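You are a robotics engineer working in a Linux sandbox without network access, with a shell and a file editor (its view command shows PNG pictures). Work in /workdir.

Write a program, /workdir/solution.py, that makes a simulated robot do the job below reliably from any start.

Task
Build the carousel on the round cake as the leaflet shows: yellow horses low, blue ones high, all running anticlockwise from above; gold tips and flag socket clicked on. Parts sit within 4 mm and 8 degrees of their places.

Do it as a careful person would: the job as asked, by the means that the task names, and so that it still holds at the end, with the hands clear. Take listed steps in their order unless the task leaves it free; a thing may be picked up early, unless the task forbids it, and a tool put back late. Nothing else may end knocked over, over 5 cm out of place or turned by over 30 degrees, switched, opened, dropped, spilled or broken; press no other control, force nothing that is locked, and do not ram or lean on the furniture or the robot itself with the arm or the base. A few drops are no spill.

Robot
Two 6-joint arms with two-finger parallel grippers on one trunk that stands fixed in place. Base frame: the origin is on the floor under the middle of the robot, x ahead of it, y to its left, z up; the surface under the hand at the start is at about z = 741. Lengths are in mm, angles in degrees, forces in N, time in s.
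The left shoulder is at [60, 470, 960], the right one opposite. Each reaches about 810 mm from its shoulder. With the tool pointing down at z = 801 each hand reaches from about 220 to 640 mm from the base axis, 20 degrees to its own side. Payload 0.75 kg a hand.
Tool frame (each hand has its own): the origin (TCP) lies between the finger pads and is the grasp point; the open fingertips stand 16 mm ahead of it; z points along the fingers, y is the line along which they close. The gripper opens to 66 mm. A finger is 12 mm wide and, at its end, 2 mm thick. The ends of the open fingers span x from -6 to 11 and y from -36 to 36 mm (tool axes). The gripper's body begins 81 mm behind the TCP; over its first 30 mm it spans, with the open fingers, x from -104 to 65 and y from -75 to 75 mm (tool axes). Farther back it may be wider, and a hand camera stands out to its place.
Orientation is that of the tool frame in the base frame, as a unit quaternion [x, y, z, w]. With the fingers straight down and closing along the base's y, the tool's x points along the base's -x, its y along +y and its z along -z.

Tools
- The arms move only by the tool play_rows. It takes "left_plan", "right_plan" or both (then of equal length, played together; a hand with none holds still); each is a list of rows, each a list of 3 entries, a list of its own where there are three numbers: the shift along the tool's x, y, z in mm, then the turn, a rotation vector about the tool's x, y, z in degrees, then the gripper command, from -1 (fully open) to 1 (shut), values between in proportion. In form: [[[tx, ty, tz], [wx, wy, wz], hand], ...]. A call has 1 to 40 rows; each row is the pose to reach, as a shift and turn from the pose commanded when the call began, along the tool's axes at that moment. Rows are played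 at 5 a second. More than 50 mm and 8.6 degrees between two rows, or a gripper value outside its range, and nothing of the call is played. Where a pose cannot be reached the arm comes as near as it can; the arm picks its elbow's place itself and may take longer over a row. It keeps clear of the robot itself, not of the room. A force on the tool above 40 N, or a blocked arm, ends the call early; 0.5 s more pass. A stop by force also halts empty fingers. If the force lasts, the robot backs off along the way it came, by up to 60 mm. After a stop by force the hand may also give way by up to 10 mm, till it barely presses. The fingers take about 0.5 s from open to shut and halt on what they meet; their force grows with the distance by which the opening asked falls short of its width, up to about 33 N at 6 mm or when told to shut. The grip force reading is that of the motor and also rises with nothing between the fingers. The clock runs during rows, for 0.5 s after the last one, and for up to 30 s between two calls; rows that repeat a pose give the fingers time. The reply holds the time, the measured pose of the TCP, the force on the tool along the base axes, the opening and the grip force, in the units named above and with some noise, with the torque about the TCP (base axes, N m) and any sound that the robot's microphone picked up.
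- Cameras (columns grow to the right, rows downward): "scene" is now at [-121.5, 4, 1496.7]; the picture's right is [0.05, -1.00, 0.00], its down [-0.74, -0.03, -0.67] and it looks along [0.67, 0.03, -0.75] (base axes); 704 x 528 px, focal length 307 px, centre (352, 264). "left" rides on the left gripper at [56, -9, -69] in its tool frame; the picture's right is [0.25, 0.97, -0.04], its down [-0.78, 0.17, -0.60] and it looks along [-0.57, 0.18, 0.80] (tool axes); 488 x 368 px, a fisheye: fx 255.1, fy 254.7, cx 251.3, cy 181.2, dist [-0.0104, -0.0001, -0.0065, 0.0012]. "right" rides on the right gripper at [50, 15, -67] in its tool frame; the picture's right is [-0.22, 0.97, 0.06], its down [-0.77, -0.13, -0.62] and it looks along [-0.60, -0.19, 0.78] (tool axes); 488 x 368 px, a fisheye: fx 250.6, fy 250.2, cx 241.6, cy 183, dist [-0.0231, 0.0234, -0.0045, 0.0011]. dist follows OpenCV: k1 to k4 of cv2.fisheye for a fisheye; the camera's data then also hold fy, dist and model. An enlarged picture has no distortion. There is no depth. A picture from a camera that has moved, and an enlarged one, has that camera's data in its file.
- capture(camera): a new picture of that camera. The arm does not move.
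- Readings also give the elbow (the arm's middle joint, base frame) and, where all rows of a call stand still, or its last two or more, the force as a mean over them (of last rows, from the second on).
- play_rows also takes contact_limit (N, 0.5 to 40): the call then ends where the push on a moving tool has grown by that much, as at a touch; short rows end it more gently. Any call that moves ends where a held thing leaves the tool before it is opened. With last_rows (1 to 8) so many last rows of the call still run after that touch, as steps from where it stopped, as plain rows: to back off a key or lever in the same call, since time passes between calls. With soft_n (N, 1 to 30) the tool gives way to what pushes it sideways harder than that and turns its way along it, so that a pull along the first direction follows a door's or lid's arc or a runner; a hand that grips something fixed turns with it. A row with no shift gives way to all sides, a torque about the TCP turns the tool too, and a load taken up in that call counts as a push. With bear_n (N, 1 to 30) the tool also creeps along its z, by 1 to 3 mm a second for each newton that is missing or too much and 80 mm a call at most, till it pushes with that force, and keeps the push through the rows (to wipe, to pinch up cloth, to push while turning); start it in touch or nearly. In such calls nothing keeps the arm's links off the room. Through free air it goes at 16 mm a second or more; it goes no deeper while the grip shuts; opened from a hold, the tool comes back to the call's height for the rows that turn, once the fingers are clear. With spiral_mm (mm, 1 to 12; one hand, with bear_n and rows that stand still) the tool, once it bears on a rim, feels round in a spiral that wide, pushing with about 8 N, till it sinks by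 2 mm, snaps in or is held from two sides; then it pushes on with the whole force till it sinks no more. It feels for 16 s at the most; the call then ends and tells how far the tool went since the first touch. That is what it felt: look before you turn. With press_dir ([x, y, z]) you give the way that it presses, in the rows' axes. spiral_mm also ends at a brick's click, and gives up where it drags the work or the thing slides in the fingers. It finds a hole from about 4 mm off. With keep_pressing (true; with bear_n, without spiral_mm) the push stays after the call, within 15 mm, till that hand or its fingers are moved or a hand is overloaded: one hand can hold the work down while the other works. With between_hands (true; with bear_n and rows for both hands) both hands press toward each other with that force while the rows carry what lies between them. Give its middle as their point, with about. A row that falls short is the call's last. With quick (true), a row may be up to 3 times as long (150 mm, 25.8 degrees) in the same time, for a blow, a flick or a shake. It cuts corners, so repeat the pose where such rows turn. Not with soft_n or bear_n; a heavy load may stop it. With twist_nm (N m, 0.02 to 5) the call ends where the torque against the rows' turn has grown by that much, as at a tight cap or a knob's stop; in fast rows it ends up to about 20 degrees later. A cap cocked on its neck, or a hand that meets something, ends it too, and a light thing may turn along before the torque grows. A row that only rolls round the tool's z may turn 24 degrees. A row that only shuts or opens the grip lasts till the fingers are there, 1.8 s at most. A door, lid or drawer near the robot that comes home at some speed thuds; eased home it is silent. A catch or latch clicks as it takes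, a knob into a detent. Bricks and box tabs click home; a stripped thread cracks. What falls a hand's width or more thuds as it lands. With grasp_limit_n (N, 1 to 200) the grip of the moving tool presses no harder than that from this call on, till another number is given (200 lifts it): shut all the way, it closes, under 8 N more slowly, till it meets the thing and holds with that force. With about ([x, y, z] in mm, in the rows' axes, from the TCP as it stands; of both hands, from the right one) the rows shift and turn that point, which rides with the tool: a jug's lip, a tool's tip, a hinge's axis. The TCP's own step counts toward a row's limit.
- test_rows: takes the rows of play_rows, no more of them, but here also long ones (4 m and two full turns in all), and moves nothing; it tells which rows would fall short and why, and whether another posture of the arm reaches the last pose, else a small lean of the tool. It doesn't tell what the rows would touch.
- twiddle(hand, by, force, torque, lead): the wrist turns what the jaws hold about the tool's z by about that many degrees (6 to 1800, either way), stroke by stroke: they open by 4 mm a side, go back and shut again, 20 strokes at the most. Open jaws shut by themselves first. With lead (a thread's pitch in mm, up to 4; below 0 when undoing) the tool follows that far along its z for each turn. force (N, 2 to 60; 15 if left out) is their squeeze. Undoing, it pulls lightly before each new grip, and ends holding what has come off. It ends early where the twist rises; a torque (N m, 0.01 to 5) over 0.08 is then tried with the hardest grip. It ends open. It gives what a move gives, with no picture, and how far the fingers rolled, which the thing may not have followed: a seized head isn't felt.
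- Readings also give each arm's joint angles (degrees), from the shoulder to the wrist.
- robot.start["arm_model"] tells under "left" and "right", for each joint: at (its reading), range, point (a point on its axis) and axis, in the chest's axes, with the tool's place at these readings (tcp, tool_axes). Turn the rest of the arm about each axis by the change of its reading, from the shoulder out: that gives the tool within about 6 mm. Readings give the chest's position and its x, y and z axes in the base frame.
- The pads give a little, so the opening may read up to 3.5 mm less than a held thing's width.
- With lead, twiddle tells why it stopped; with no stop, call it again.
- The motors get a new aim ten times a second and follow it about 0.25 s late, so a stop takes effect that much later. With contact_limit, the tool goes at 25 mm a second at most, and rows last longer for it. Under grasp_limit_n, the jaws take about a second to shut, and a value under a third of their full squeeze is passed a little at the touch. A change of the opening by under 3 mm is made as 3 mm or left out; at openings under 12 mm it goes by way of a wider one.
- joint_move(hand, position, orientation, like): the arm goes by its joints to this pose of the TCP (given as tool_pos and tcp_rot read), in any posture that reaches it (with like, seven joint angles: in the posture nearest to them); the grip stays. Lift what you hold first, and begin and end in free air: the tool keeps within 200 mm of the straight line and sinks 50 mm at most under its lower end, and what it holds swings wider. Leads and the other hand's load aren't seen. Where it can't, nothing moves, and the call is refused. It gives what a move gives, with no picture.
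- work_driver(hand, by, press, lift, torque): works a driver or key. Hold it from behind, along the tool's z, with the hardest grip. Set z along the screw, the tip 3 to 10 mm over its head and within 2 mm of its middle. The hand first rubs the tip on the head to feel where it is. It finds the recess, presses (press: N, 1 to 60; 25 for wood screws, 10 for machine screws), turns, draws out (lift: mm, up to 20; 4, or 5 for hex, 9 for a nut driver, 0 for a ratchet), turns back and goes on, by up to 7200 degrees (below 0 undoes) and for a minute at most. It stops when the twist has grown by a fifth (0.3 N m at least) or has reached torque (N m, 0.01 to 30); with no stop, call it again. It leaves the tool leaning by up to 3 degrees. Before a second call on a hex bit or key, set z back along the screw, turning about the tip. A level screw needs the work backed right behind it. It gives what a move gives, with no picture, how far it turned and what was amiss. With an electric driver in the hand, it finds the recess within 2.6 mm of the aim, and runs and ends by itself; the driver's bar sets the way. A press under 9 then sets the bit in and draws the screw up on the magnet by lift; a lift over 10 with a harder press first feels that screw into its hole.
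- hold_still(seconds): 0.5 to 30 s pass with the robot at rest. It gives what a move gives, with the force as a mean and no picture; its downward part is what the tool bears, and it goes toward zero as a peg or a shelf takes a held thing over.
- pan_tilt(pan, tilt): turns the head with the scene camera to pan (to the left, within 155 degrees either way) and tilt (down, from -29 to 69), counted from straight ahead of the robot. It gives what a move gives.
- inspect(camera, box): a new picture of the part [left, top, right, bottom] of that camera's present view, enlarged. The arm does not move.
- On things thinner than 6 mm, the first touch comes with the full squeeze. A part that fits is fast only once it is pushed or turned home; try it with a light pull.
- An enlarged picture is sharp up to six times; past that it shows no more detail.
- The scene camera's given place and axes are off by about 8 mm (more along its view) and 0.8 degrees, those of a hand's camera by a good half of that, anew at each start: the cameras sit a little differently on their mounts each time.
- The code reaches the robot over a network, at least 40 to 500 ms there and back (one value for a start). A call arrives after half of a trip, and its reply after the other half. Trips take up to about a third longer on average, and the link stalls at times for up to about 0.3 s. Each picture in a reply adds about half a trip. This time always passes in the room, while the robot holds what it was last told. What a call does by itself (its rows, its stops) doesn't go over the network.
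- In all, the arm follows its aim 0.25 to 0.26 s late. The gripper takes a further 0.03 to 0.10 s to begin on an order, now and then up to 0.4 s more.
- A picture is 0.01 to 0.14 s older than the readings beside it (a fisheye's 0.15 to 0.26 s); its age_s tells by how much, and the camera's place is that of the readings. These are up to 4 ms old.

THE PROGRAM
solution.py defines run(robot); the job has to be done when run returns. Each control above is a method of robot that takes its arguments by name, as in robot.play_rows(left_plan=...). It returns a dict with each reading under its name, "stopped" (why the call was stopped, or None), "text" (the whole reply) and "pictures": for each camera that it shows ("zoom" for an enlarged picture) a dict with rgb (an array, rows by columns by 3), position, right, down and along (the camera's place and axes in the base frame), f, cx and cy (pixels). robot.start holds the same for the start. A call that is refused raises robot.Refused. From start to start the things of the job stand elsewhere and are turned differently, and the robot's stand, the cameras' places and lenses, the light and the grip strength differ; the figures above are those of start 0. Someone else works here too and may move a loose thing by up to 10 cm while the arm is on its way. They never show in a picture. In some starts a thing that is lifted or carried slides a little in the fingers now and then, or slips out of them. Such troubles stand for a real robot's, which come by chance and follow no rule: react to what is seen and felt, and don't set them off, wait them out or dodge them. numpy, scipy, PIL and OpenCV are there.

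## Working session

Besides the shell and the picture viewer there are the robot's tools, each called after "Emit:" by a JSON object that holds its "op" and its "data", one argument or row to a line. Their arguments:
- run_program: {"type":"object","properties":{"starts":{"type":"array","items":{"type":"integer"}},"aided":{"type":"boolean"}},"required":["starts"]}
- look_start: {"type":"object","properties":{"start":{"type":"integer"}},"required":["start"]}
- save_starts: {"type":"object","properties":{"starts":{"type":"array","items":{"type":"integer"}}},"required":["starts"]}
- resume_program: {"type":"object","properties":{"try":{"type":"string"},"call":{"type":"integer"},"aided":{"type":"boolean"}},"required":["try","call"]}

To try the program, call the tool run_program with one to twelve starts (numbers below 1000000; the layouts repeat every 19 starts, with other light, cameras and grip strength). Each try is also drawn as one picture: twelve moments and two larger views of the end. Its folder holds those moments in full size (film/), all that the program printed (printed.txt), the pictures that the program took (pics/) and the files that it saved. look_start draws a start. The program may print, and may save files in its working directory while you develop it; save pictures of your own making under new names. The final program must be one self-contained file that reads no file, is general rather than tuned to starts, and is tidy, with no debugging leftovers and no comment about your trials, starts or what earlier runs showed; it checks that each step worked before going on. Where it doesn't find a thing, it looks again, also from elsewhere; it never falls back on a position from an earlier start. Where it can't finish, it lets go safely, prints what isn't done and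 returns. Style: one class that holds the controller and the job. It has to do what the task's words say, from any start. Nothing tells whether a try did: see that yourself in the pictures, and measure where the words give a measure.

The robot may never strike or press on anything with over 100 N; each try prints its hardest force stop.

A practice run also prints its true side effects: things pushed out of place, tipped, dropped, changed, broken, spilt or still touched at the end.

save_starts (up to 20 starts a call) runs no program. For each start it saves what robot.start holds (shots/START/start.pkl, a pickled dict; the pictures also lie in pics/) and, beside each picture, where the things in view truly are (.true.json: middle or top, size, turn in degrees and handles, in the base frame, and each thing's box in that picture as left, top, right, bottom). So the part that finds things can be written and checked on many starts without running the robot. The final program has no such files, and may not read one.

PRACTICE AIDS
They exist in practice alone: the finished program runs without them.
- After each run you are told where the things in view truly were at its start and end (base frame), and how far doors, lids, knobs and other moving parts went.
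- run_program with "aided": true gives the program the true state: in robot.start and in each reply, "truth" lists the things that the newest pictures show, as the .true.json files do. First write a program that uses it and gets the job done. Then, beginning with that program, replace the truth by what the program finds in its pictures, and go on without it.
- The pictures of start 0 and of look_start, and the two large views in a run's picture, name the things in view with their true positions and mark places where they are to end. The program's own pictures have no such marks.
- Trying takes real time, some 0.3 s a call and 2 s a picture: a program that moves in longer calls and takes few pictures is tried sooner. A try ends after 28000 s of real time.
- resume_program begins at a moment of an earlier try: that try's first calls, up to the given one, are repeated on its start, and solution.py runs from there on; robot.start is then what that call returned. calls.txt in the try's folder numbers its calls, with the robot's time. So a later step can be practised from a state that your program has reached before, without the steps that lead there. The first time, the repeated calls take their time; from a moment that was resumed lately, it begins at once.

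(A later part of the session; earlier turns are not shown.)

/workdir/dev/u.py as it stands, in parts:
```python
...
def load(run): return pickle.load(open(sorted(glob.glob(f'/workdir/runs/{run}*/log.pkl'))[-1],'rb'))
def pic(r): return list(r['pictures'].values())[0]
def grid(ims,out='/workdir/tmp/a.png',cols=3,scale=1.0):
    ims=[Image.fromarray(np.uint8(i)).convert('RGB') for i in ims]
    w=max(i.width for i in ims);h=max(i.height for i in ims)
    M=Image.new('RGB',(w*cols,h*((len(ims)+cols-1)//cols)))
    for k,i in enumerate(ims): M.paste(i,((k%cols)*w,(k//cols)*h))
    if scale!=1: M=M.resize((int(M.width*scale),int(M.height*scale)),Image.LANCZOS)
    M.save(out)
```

```bash
cd /workdir && ls runs dev && cat dev/kin0.py dev/u.py
```

```text
dev:
a1.py
a2.py
c1.py
c2.py
c3.py
c4.py
c5.py
e1.py
e2.py
e3.py
e4.py
e5.py
kin0.py
mont.py
u.py

runs:
002_start0
003_start0
004_start0
005_start0
005_start1
006_start0
007_start0
008_start0
009_start19
009_start20
009_start21
009_start22
009_start23
009_start24
009_start25
009_start26
009_start27
009_start28
010_start29
010_start30
010_start31
010_start32
010_start33
010_start34
010_start35
010_start36
010_start37
import numpy as np, pickle
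from scipy.spatial.transform import Rotation as Rot
np.set_printoptions(precision=2,suppress=True,linewidth=200)
UPPER,FORE,TOOL,BEND=305.85,300.0,199.75,np.radians(11.227)
SH={'left':np.array([60,470,960.]),'right':np.array([60,-470,960.])}
SG={'left':np.array([-1,1,1,-1,1,-1.]),'right':np.ones(6)}
LO=np.radians([-175,-104,2,-175,-105,-175]);HI=np.radians([175,70,178,175,126,175])
def rz(a): c,s=np.cos(a),np.sin(a); return np.array([[c,-s,0],[s,c,0],[0,0,1]])
def ry(a): c,s=np.cos(a),np.sin(a); return np.array([[c,0,s],[0,1,0],[-s,0,c]])
def fk(h,q):
    A=rz(q[0]); p=SH[h]+A@ry(q[1]+BEND)@[0,0,UPPER]
    B=A@ry(q[1]+q[2]); p=p+B[:,2]*FORE
    R=B@rz(q[3])@ry(q[4])@rz(q[5]); return p+R[:,2]*TOOL,R
def ik(h,p,R,flip=False):
    w=p-R[:,2]*TOOL-SH[h]; d=np.linalg.norm(w)
    c=(d*d-UPPER**2-FORE**2)/(2*UPPER*FORE)
    if abs(c)>1: return None
    e=np.arccos(c); q0=np.arctan2(w[1],w[0])
    a=np.arctan2(np.hypot(w[0],w[1]),w[2])-np.arctan2(FORE*np.sin(e),UPPER+FORE*np.cos(e))
    q1=a-BEND;q2=e+BEND
    M=(rz(q0)@ry(q1+q2)).T@R
    s=-1 if flip else 1
    return np.array([q0,q1,q2,np.arctan2(s*M[1,2],s*M[0,2]),s*np.arccos(np.clip(M[2,2],-1,1)),np.arctan2(s*M[2,1],-s*M[2,0])])
def ok(q,m=3): return q is not None and np.all(q>LO+np.radians(m)) and np.all(q<HI-np.radians(m))
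def rd(r,h): return np.array(r[h+'_tool_pos']),Rot.from_quat(r[h+'_tcp_rot']).as_matrix()
def qrd(r,h): return np.radians(np.delete(r[h+'_joint angles'],2))*SG[h]
def like(h,q): return [float(x) for x in np.insert(np.degrees(q*SG[h]),2,0)]
def jm(robot,h,q):
    p,R=fk(h,q); return robot.joint_move(hand=h,position=p.tolist(),orientation=Rot.from_matrix(R).as_quat().tolist(),like=like(h,q))
def row(P0,P1,g): return [(P0[1].T@(P1[0]-P0[0])).tolist(),Rot.from_matrix(P0[1].T@P1[1]).as_rotvec(degrees=True).tolist(),g]
def grip_R(az,tilt,top=False):
    R=rz(np.radians(az))@ry(np.pi-np.radians(tilt))
    return R@rz(np.pi) if top else R
def camT(c): return np.array(c['position'],float),np.column_stack([c['right'],c['down'],c['along']]).astype(float)
def mount(r,h):
    p,R=rd(r,h); c,C=camT(r['pictures'][h]); return R.T@(c-p),R.T@C
def proj_cam(c,X):
    X=np.atleast_2d(X)
    if c.get('model')=='fisheye':
        r=np.hypot(X[:,0],X[:,1])+1e-9; t=np.arctan2(r,X[:,2]); k=c['dist']
        s=t*(1+k[0]*t**2+k[1]*t**4+k[2]*t**6+k[3]*t**8)/r
    else: s=1/X[:,2]
    return np.c_[c['cx']+c['f']*s*X[:,0],c['cy']+c.get('fy',c['f'])*s*X[:,1]]
def proj(c,X,T=None):
    p,R=T or camT(c); return proj_cam(c,(np.atleast_2d(X)-p)@R)
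def thing(r,name): return [t for t in r['truth'] if name in t['name']]
import sys,glob,cv2; sys.path.insert(0,'/workdir/dev')
from kin0 import *
from PIL import Image
def load(run): return pickle.load(open(sorted(glob.glob(f'/workdir/runs/{run}*/log.pkl'))[-1],'rb'))
def pic(r): return list(r['pictures'].values())[0]
def grid(ims,out='/workdir/tmp/a.png',cols=3,scale=1.0):
    ims=[Image.fromarray(np.uint8(i)).convert('RGB') for i in ims]
    w=max(i.width for i in ims);h=max(i.height for i in ims)
    M=Image.new('RGB',(w*cols,h*((len(ims)+cols-1)//cols)))
    for k,i in enumerate(ims): M.paste(i,((k%cols)*w,(k//cols)*h))
    if scale!=1: M=M.resize((int(M.width*scale),int(M.height*scale)),Image.LANCZOS)
    M.save(out)
```

```bash
cd /workdir && cat dev/e5.py dev/c1.py && cat dev/c3.py
```

```text
def run(robot):
    log=[]
    try: run2(robot,log)
    finally: pickle.dump(log,open('log.pkl','wb'))
def look_R(m,view,roll,aim=(-0.35,0,0.94)):
    def frame(z,x):
        z=np.array(z,float);z/=np.linalg.norm(z); y=np.cross(z,x);y/=np.linalg.norm(y); return np.column_stack([np.cross(y,z),y,z])
    return frame(view,[0,0,-1])@rz(np.radians(roll))@frame(aim,[1,0,0]).T
def run2(robot,log):
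    def keep(tag,r,**k):
        log.append((tag,r,k)); return r
    S=keep('start',robot.start)
    ck=thing(S,'cake')[0]; C=np.r_[ck['centre'][:2],ck['foot_top_z'][1]-5]
    park=np.radians([0,-35,110,0,100,0])
    for h in SH: jm(robot,h,park)
    robot.pan_tilt(pan=0,tilt=50)
    cam=keep('scene',robot.capture(camera='scene'))['pictures']['scene']
    def sz(tag,P,f):
        u=proj(cam,np.array(P,float))[0]; w=352*cam['f']/f
        keep(tag,robot.inspect(camera='scene',box=[u[0]-w,u[1]-w*.75,u[0]+w,u[1]+w*.75]))
    sz('cake',C-[0,0,30],1700); sz('leaflet',C+[220,0,70],1200); sz('L',[450,330,790],1150); sz('R',[450,-300,790],1150)
    for h in SH:
        m=mount(S,h); c=S['pictures'][h]; d=C-SH[h]; al=np.arctan2(d[1],d[0]); sg=1 if h=='right' else -1
        def zoom(P,half,tag):
            p,R=fk(h,qrd(last,h)); T=(p+R@m[0],R@m[1]); u=proj(c,P,T)[0]; w=c['f']*np.arctan(half/np.linalg.norm(P-T[0]))
            b=np.clip([u[0]-w,u[1]-w,u[0]+w,u[1]+w],0,[488,368,488,368]).tolist()
            try: keep(tag,robot.inspect(camera=h,box=b),h=h,rd=last,box=b)
            except robot.Refused as e: print(e)
        def view(P,be,el,dist,ro,aim=(-0.35,0,0.94)):
            nonlocal last
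            a=al+sg*np.radians(be); e=np.radians(el); v=np.array([np.cos(a)*np.cos(e),np.sin(a)*np.cos(e),-np.sin(e)])
            R=look_R(m,v,sg*ro,aim); p=P-v*dist-R@m[0]; q=ik(h,p,R)
            if not ok(q) or q[2]<np.radians(28) or p[2]<C[2]+150: print('skip',h,be,el); return False
            try: last=keep('jm',jm(robot,h,q),q=q,h=h)
            except robot.Refused as e: print('ref',h,be,el); return False
            return True
        last=None
        for v in [(0,45,380,0),(-25,40,420,-50),(-25,48,370,40),(0,50,340,110),(25,45,370,60),(25,40,400,-30),(0,50,340,-110),(0,35,440,0)]:
            if view(C,*v): zoom(C-[0,0,20],150,'cal')
        if view(C,0,50,300,0,-m[0]+[2,0,10]):
            for g in (-1,-0.2,0.7):
                last=robot.play_rows(**{h+'_plan':[[[0,0,0],[0,0,0],g]]*4}); p,R=fk(h,qrd(last,h))
                zoom(p+R@[2,0,8],{-1:48,-0.2:34,0.7:22}[g],'finger')
            robot.play_rows(**{h+'_plan':[[[0,0,0],[0,0,0],-1]]*2})
        T=thing(S,'tall' if h=='left' else 'column')
        if T:
            P=np.r_[T[0]['centre'][:2],C[2]-35]; d=P-SH[h]; al=np.arctan2(d[1],d[0])
            if view(P,0,60,330,0): zoom(P,110,'parts')
        jm(robot,h,park)
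from u import *
from scipy import ndimage as ni
from scipy.optimize import least_squares
import itertools
def feats(rgb):
    im=cv2.GaussianBlur(rgb.astype(np.float32),(0,0),0.8)+3
    g=np.log(im[...,1]/im[...,0]); b=np.log(im[...,1]/im[...,2])
    m0=(g>0.10)&(b>-0.25)
    lab,n=ni.label(ni.binary_opening(m0,iterations=3)); 
    if n==0: return [],[],[]
    big=lab==1+np.argmax(np.bincount(lab.ravel())[1:]); g0=np.median(g[big])
    m=(g>g0-0.13)&(b>-0.3)
    lab,n=ni.label(m); ar=np.bincount(lab.ravel()); ar[0]=0; m=ar[lab]>1500
    F=ni.binary_fill_holes(m); lab,n=ni.label(F&~m)
    rings,dots=[],[]
    L=np.log(im.mean(2)); bg=cv2.medianBlur(np.uint8(L*45),41)/45.
    for i,sl in enumerate(ni.find_objects(lab)):
        mm=lab==i+1; a=mm.sum()
        if a<6 or a>2500: continue
        yy,xx=np.nonzero(mm); ev=np.linalg.eigvalsh(np.cov(xx,yy))
        if ev[1]>12*ev[0]: continue
        md=ni.binary_dilation(mm,iterations=2); out=ni.binary_dilation(md,iterations=2)&~md
        gb=np.median(g[out])
        if g[mm].min()<gb-0.42:
            w=np.clip(gb-g-0.1,0,0.4)*md; dots.append(ni.center_of_mass(w)[::-1])
        elif a>25 and (L-bg)[mm].min()<-0.35: rings.append((xx.mean(),yy.mean()))
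    lab,n=ni.label((L-bg<-0.3)&F); cs=[]
    for i in range(n):
        mm=lab==i+1
        if mm.sum()>40: cs.append(ni.center_of_mass(mm)[::-1])
    return np.array(rings),np.array(dots),np.array(cs)
def pert(T,x): return T[0]+x[:3],Rot.from_rotvec(x[3:6]).as_matrix()@T[1]
out={}
for s in ['005_start0','005_start1']:
    L=load(s); ck=thing(L[0][1],'cake')[0]; sc=ck['size'][0]/240
    C=np.r_[ck['centre'][:2],ck['foot_top_z'][1]-5]; yaw=np.radians(ck['yaw'])
    views=[]; D=[]
    for i,(t,r,k) in enumerate(L):
        if t!='zoom': continue
        c=pic(r); R,Dt,Cs=feats(c['rgb'])
        if len(R)<4: continue
        best=None
        H=C+62*sc*np.array([[np.cos(a),np.sin(a),0] for a in yaw+np.pi/4+np.arange(4)*np.pi/2])
        u=proj(c,H)
        for pm in itertools.permutations(range(len(R)),4):
            d=R[list(pm)]-u; e=np.abs(d-d.mean(0)).max()
            if best is None or e<best[0]: best=(e,R[list(pm)])
        if best[0]>22: print('bad',best[0]);continue
        f=lambda x:np.r_[(proj(c,H,pert(camT(c),x))-best[1]).ravel()/.3,x[:3]/15]
        so=least_squares(f,np.zeros(6)); T=pert(camT(c),so.x)
        uc=proj(c,C,T)[0]; j=np.argmin(np.linalg.norm(Cs-uc,axis=1))
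        dd=[]
        for d in Dt:
            v=T[1]@np.r_[(d-[c['cx'],c['cy']])/c['f'],1]; o=T[0]-C
            a,b,cc=v[:2]@v[:2],o[:2]@v[:2],o[:2]@o[:2]-(101*sc)**2
            if b*b-a*cc<0: continue
            X=o+v*(-b-np.sqrt(b*b-a*cc))/a
            cosv=-(X[:2]@v[:2])/np.linalg.norm(X[:2])/np.linalg.norm(v)
            if cosv>.3 and -60<X[2]<-10: D.append([np.degrees(np.arctan2(X[1],X[0])-yaw)%360,X[2]/sc]); dd.append((d,D[-1]))
        views.append(dict(c={k:v for k,v in c.items() if k!='rgb'},T=T,holes=best[1],centre=Cs[j],dots=dd,h=k['h'],r=L[i-1][1],qc=L[i-1][2]['q'],prev=[x for x in L[:i-1] if x[0] in('jm','start')][-1][1]))
        print(k['h'],so.x[:3],np.degrees(so.x[3:]),round(so.cost,1),Cs[j]-uc,len(dd))
    out[s]=(ck,views)
    D=np.array(D); im=np.full((300,1440,3),255,np.uint8)
    for a,z in D: cv2.circle(im,(int(a*4),int(-z*4)),1,(0,0,0),-1)
    out[s+'im']=im
grid([out['005_start0im'],out['005_start1im']],cols=1)
pickle.dump(out,open('../tmp/c1.pkl','wb'))
from u import *
from scipy.optimize import least_squares
res=pickle.load(open('../tmp/c2.pkl','rb'))
exec(open('c2.py').read().split('res={}')[0])
def grav(q):
    A=np.eye(3); e=ry(q[1]+BEND)@[0,0,UPPER]; B=ry(q[1]+q[2]); w=e+B[:,2]*FORE
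    W=B@rz(q[3]); R=W@ry(q[4])@rz(q[5])
    ms=[(0.8,e*.65),(0.75,e+B[:,2]*190),(0.7,w+R@[-20,0,90])]
    def t(o,ax,k): return sum(m*9.81e-3*np.cross(p-o,[0,0,-1])@ax for m,p in ms[k:])
    return np.array([0,t(0*e,A[1],0),t(e,A[1],1),t(w,B[:,2],2),t(w,W[:,1],2),t(w,R[:,2],2)])
for s in res:
    ck,views,m,C,Y,sc=res[s]; L=load(s); S=L[0][1]
    for mode in ['off','flex','back','dir']:
        def pose(v,x):
            h=v['h']; a=x[5:35] if h=='left' else x[35:65]
            q=(qrd(v['r'],h)+ik(h,*rd(v['r'],h)))/2; g=v.setdefault('g',None)
            if g is None: g=v['g']=grav(q)
            dr=np.sign(q-qrd(v['prev'],h))
            p,R=fk(h,q+np.radians(a[:6]+a[12:18]*g+a[18:24]*np.tanh(g/.05)+a[24:30]*dr)); mp,mR=mount(S,h)
            # zoom orientation relative to the tool reading
            Z=rd(v['r'],h)[1].T@camT(v['c'])[1]
            R=R@fk(h,q)[1].T@rd(v['r'],h)[1]
            return p+R@(mp+a[6:9]),R@Rot.from_rotvec(a[9:12],degrees=True).as_matrix()@Z
        sig=np.r_[[3]*6,[4]*3,[.5]*3,[1 if mode!='off' else 1e-3]*6,[.5 if mode in('back','dir') else 1e-3]*6,[.5 if mode=='dir' else 1e-3]*6]
        def f(x,full=False):
            o=[]
            for v in views:
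                p,R=pose(v,x); Rz=rz(np.radians(x[3]))
                pt=C+x[:3]+(1+x[4]/100)*Rz@(v['T'][0]-C); Rt=Rz@v['T'][1]
                # error of the cake centre as seen from the camera, plus rotation
                Cw=C+x[:3]; e=p+R@Rt.T@(Cw-pt)-Cw
                o.append(np.r_[e,Rot.from_matrix(Rt@R.T).as_rotvec(degrees=True)*5])
            if full: return np.array(o)/[1,1,1,5,5,5]
            return np.r_[np.concatenate(o),x[5:35]/sig,x[35:]/sig,x[:3]/(0.5,0.5,3),x[3]/.4]
        so=least_squares(f,np.zeros(65))
        x=so.x; print(s,mode,round(so.cost,1),'rms',np.sqrt((f(x,True)**2).mean(0)),'cake',x[:5])
        for a in (x[5:35],x[35:]): print('   ',a[:6],a[6:12],*([a[12:18]] if mode!='off' else []),*([a[18:24]] if mode in('back','dir') else []),*([a[24:]] if mode=='dir' else []))
```

```bash
cd /workdir/dev && cat > v1.py <<'E'
from u import *
tag=sys.argv[1]; ss=[int(a) for a in sys.argv[2].split(',')]
ims=[]
for s in ss:
    L=load(('009' if s<29 else '010')+f'_start{s}')
    ims+= [pic(r)['rgb'] for t,r,k in L if t in tag.split(',')]
grid(ims,cols=int(sys.argv[3]),scale=float(sys.argv[4]))
E
python v1.py leaflet 19,20,21,22,23,24,25,26,27 3 0.9
```

```text
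(no output)
```

View /workdir/tmp/a.png

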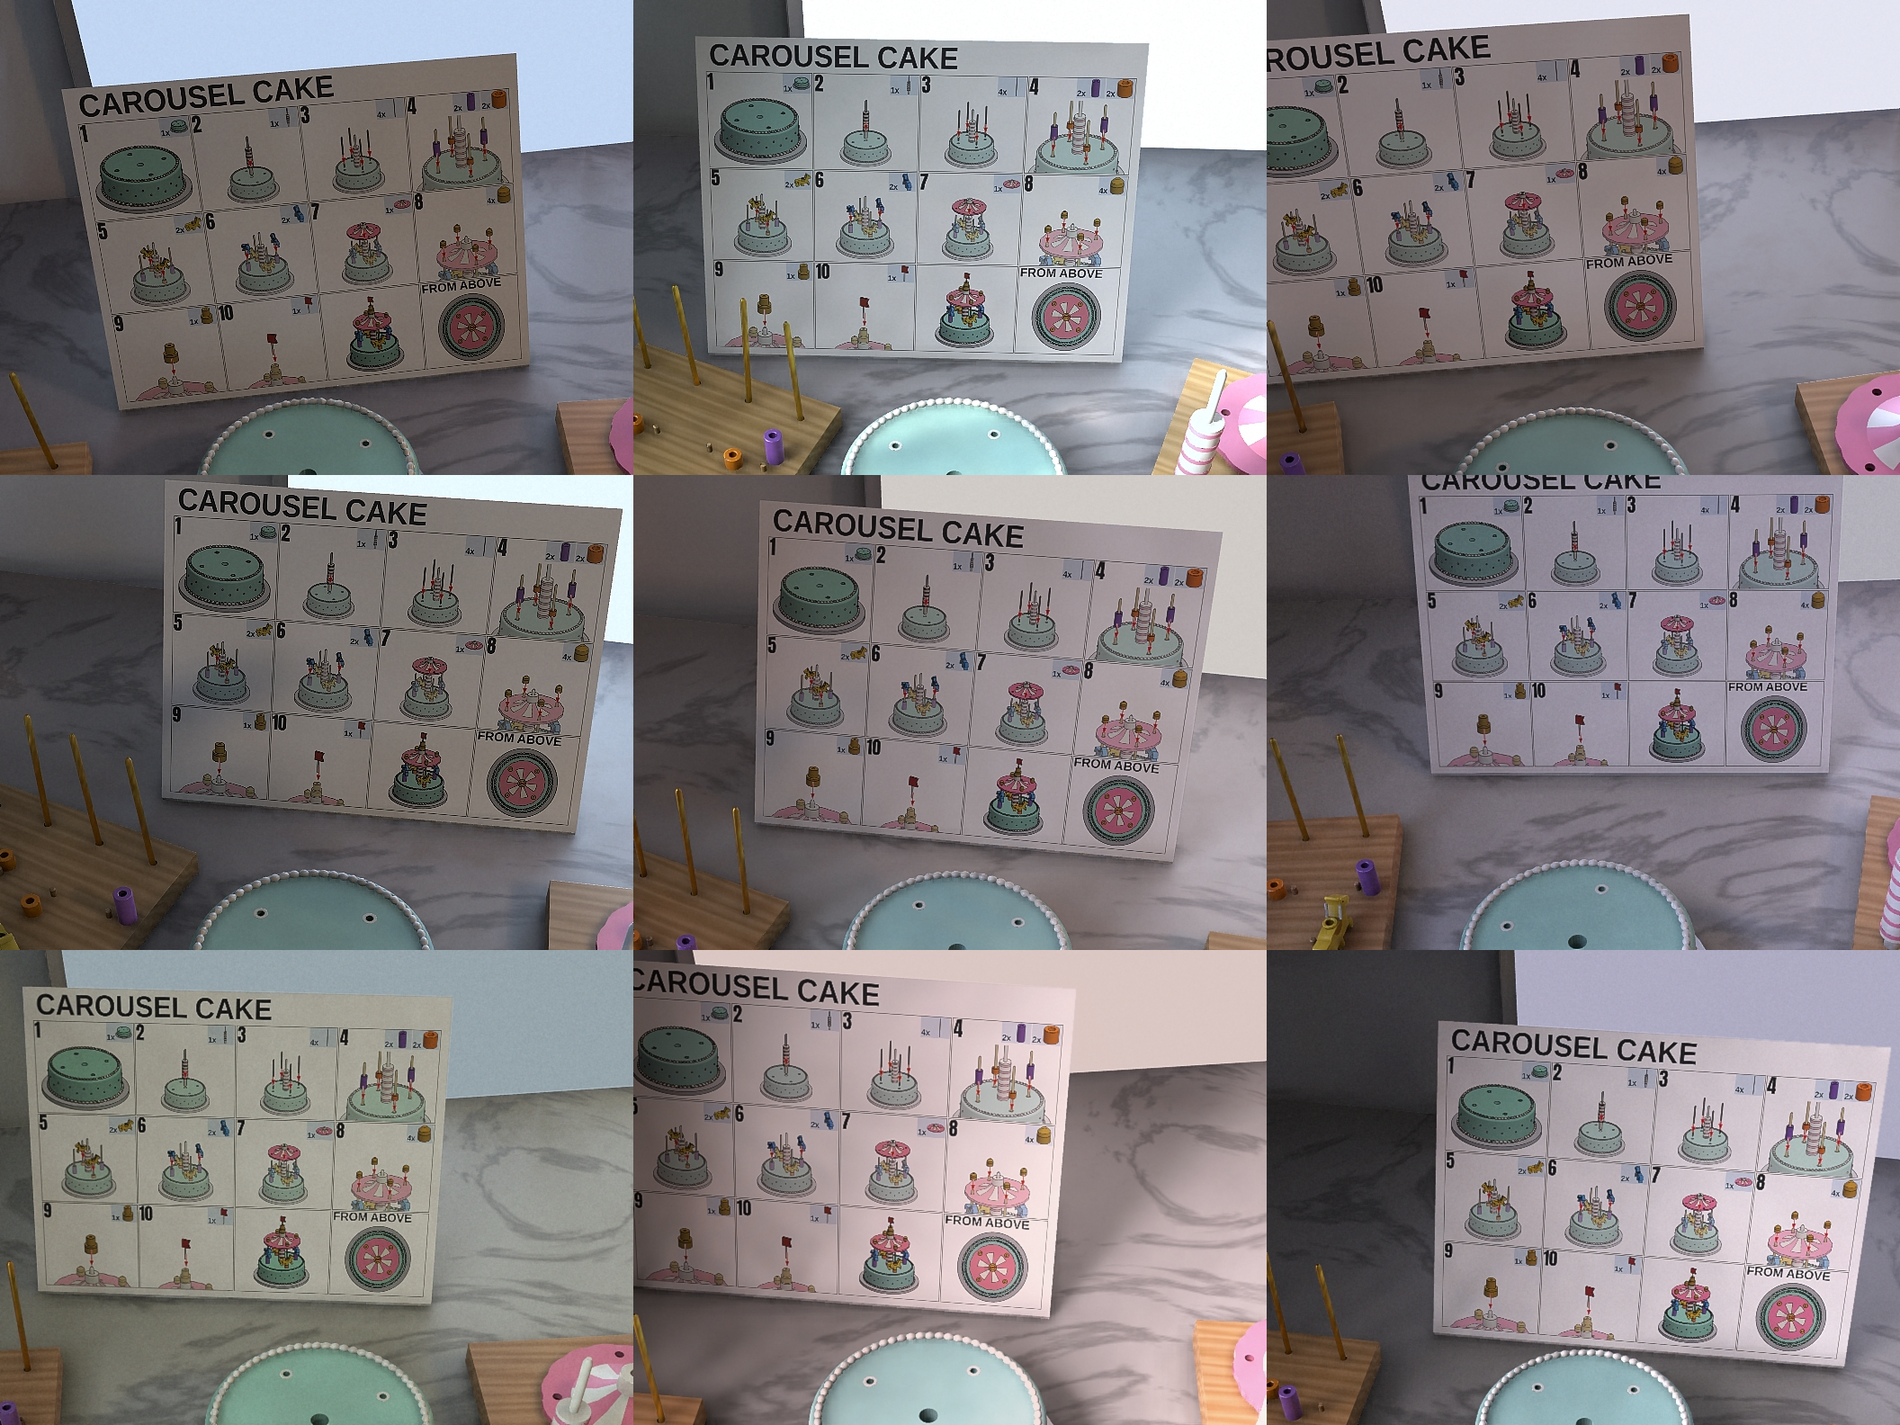

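```bash
cd /workdir/dev && python v1.py leaflet 28,29,30,31,32,33,34,35,36,37 4 0.62
```

```text
(no output)
```

View /workdir/tmp/a.png

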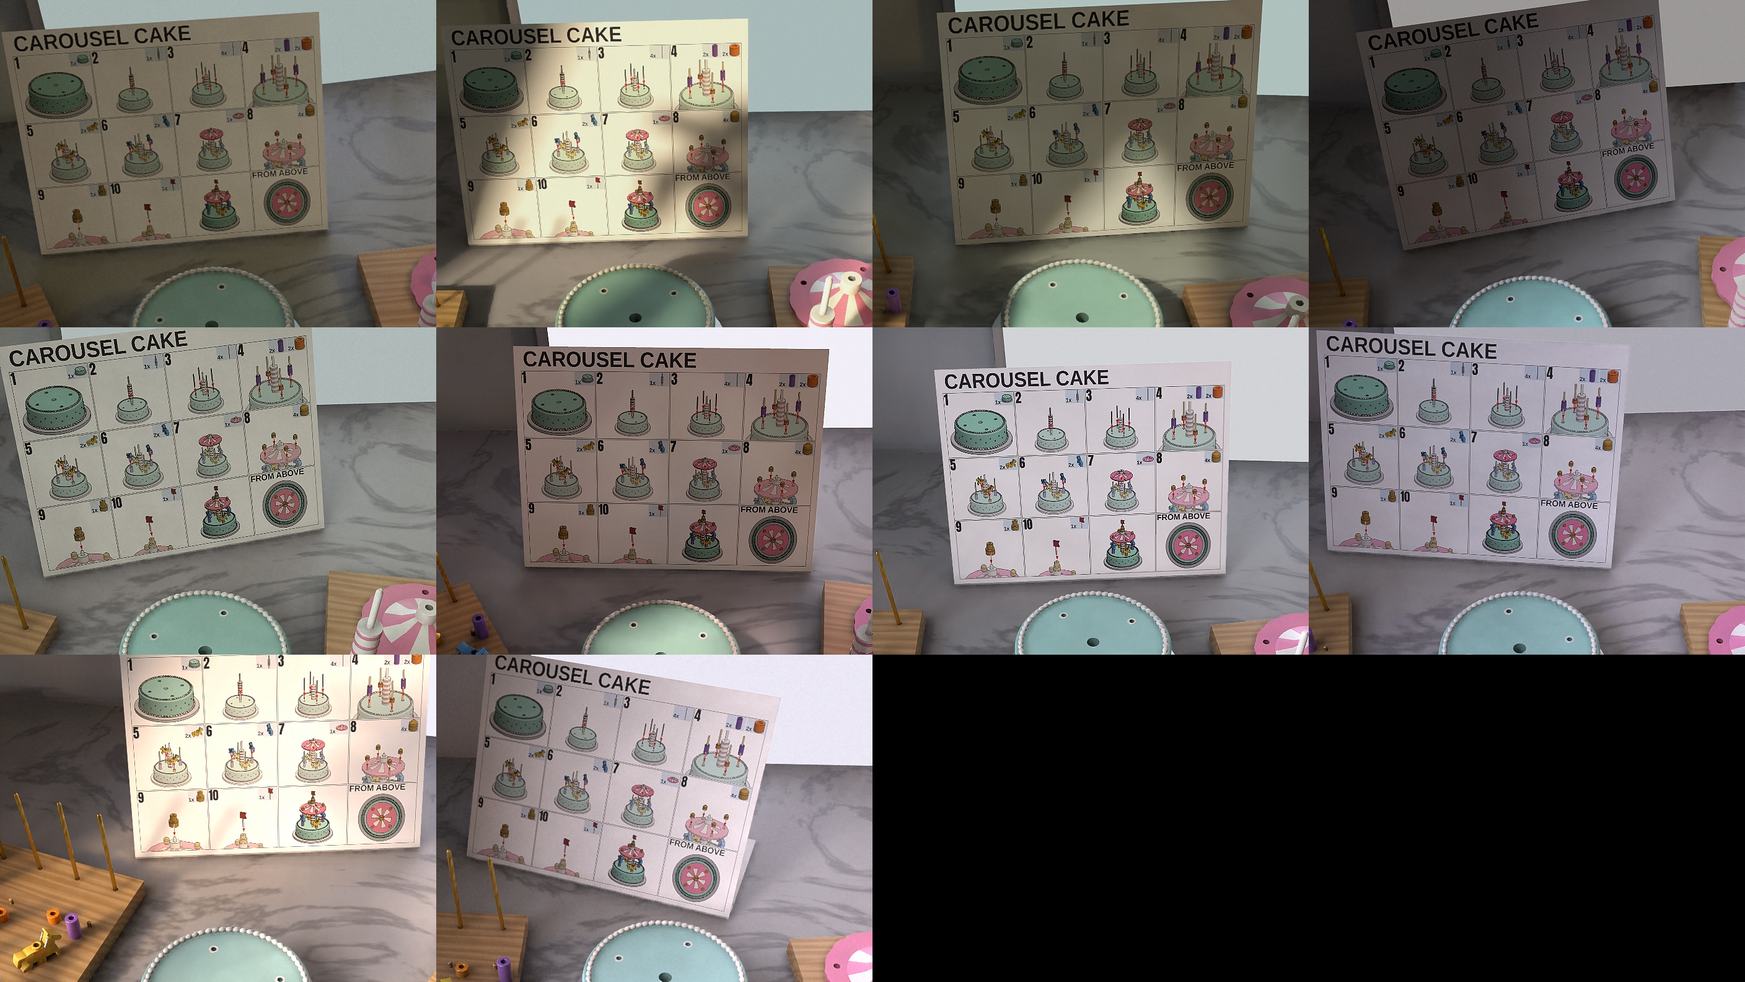

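```bash
cd /workdir/dev && python v1.py L,cake,R 19,29,36 3 0.9
```

```text
(no output)
```

View /workdir/tmp/a.png

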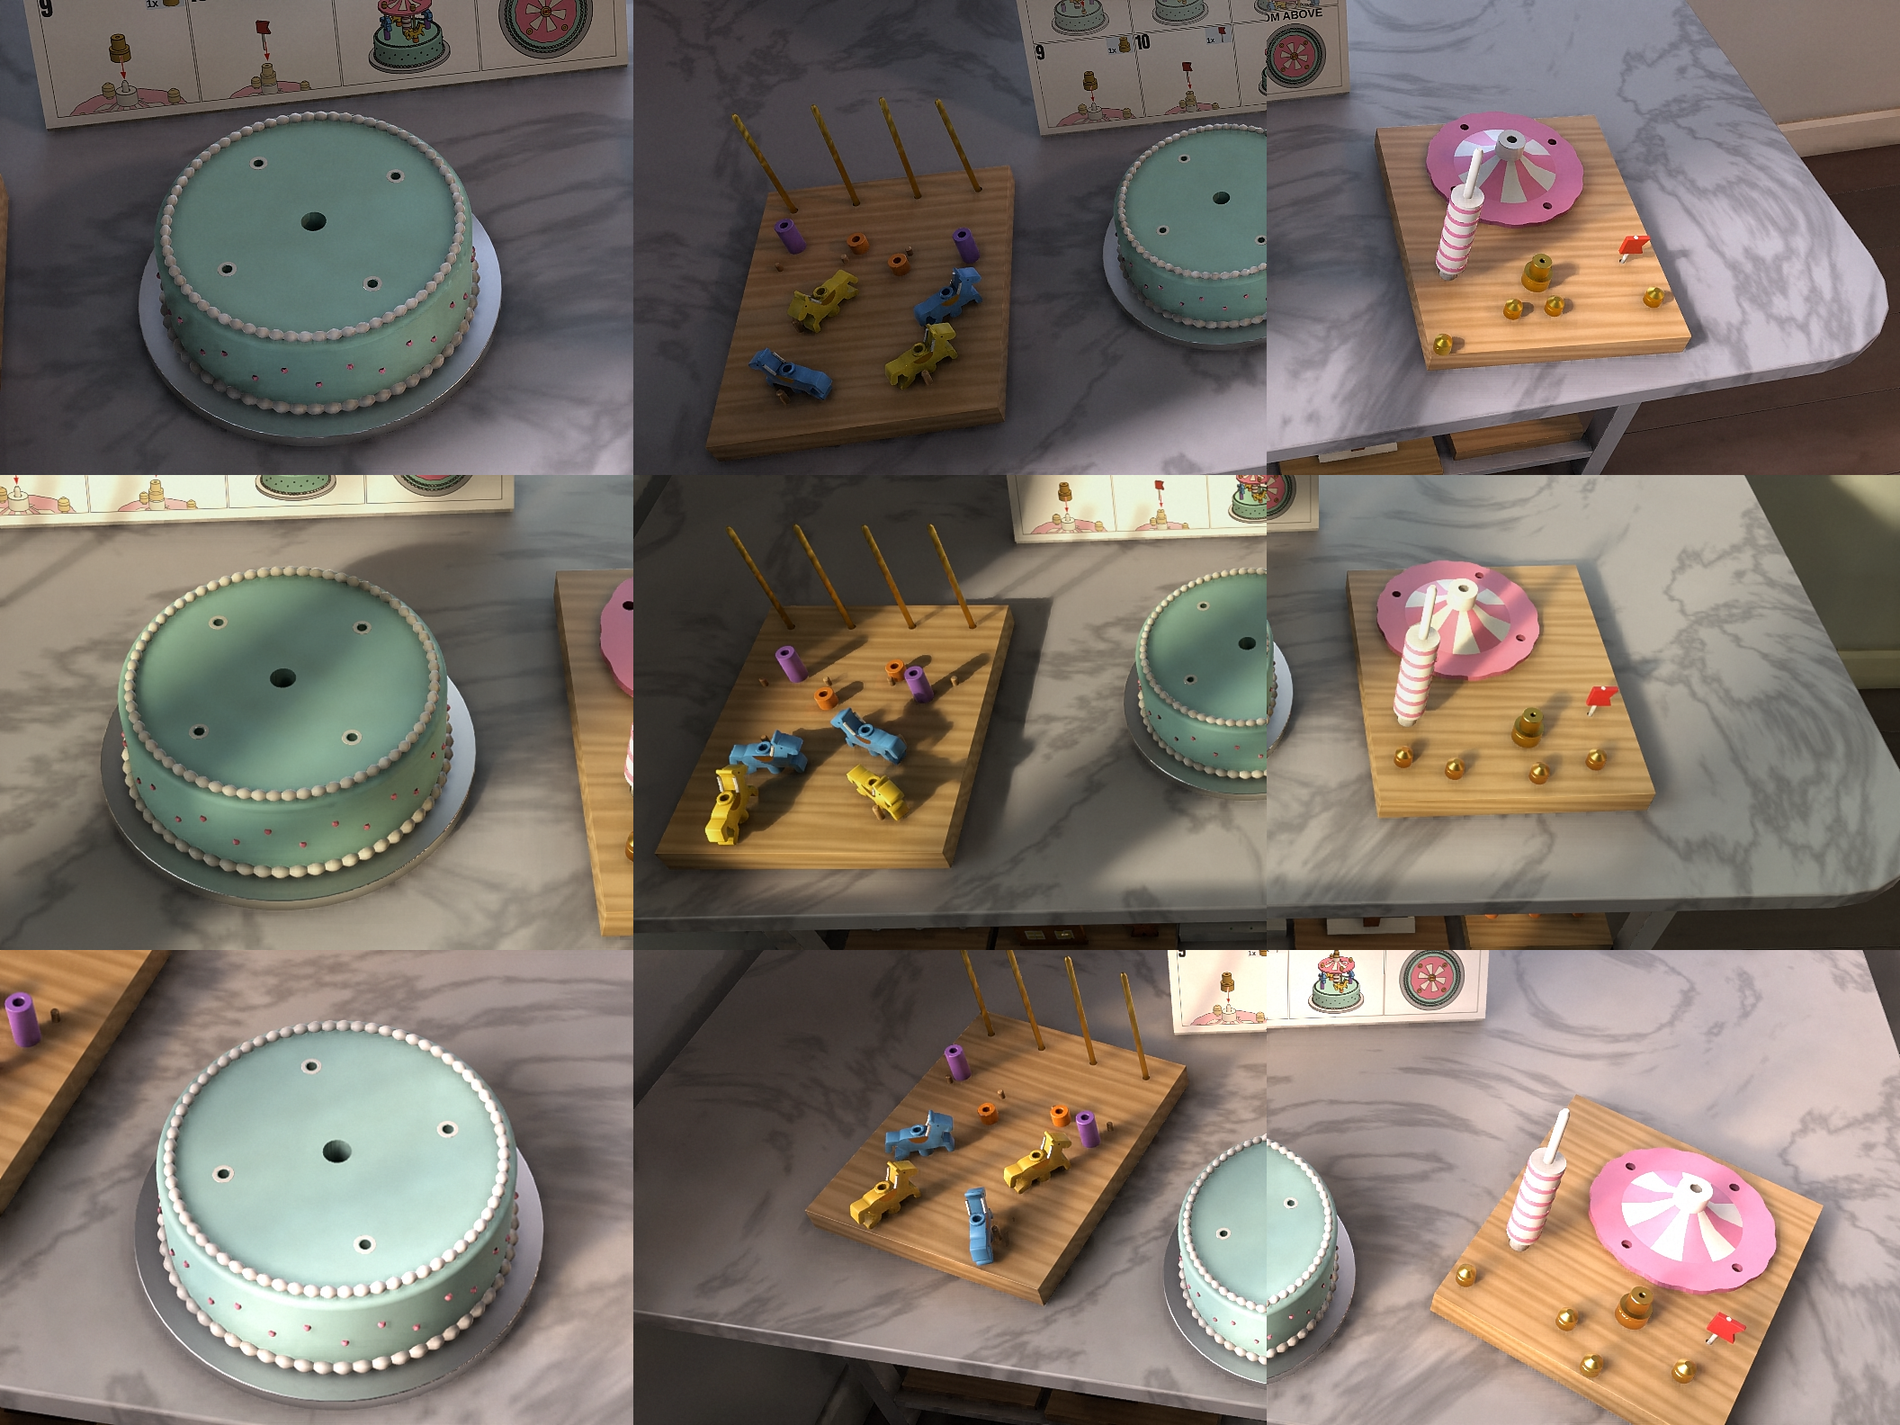

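```bash
cd /workdir/dev && python v1.py cal,finger,parts 29 6 0.64
```

```text
(no output)
```

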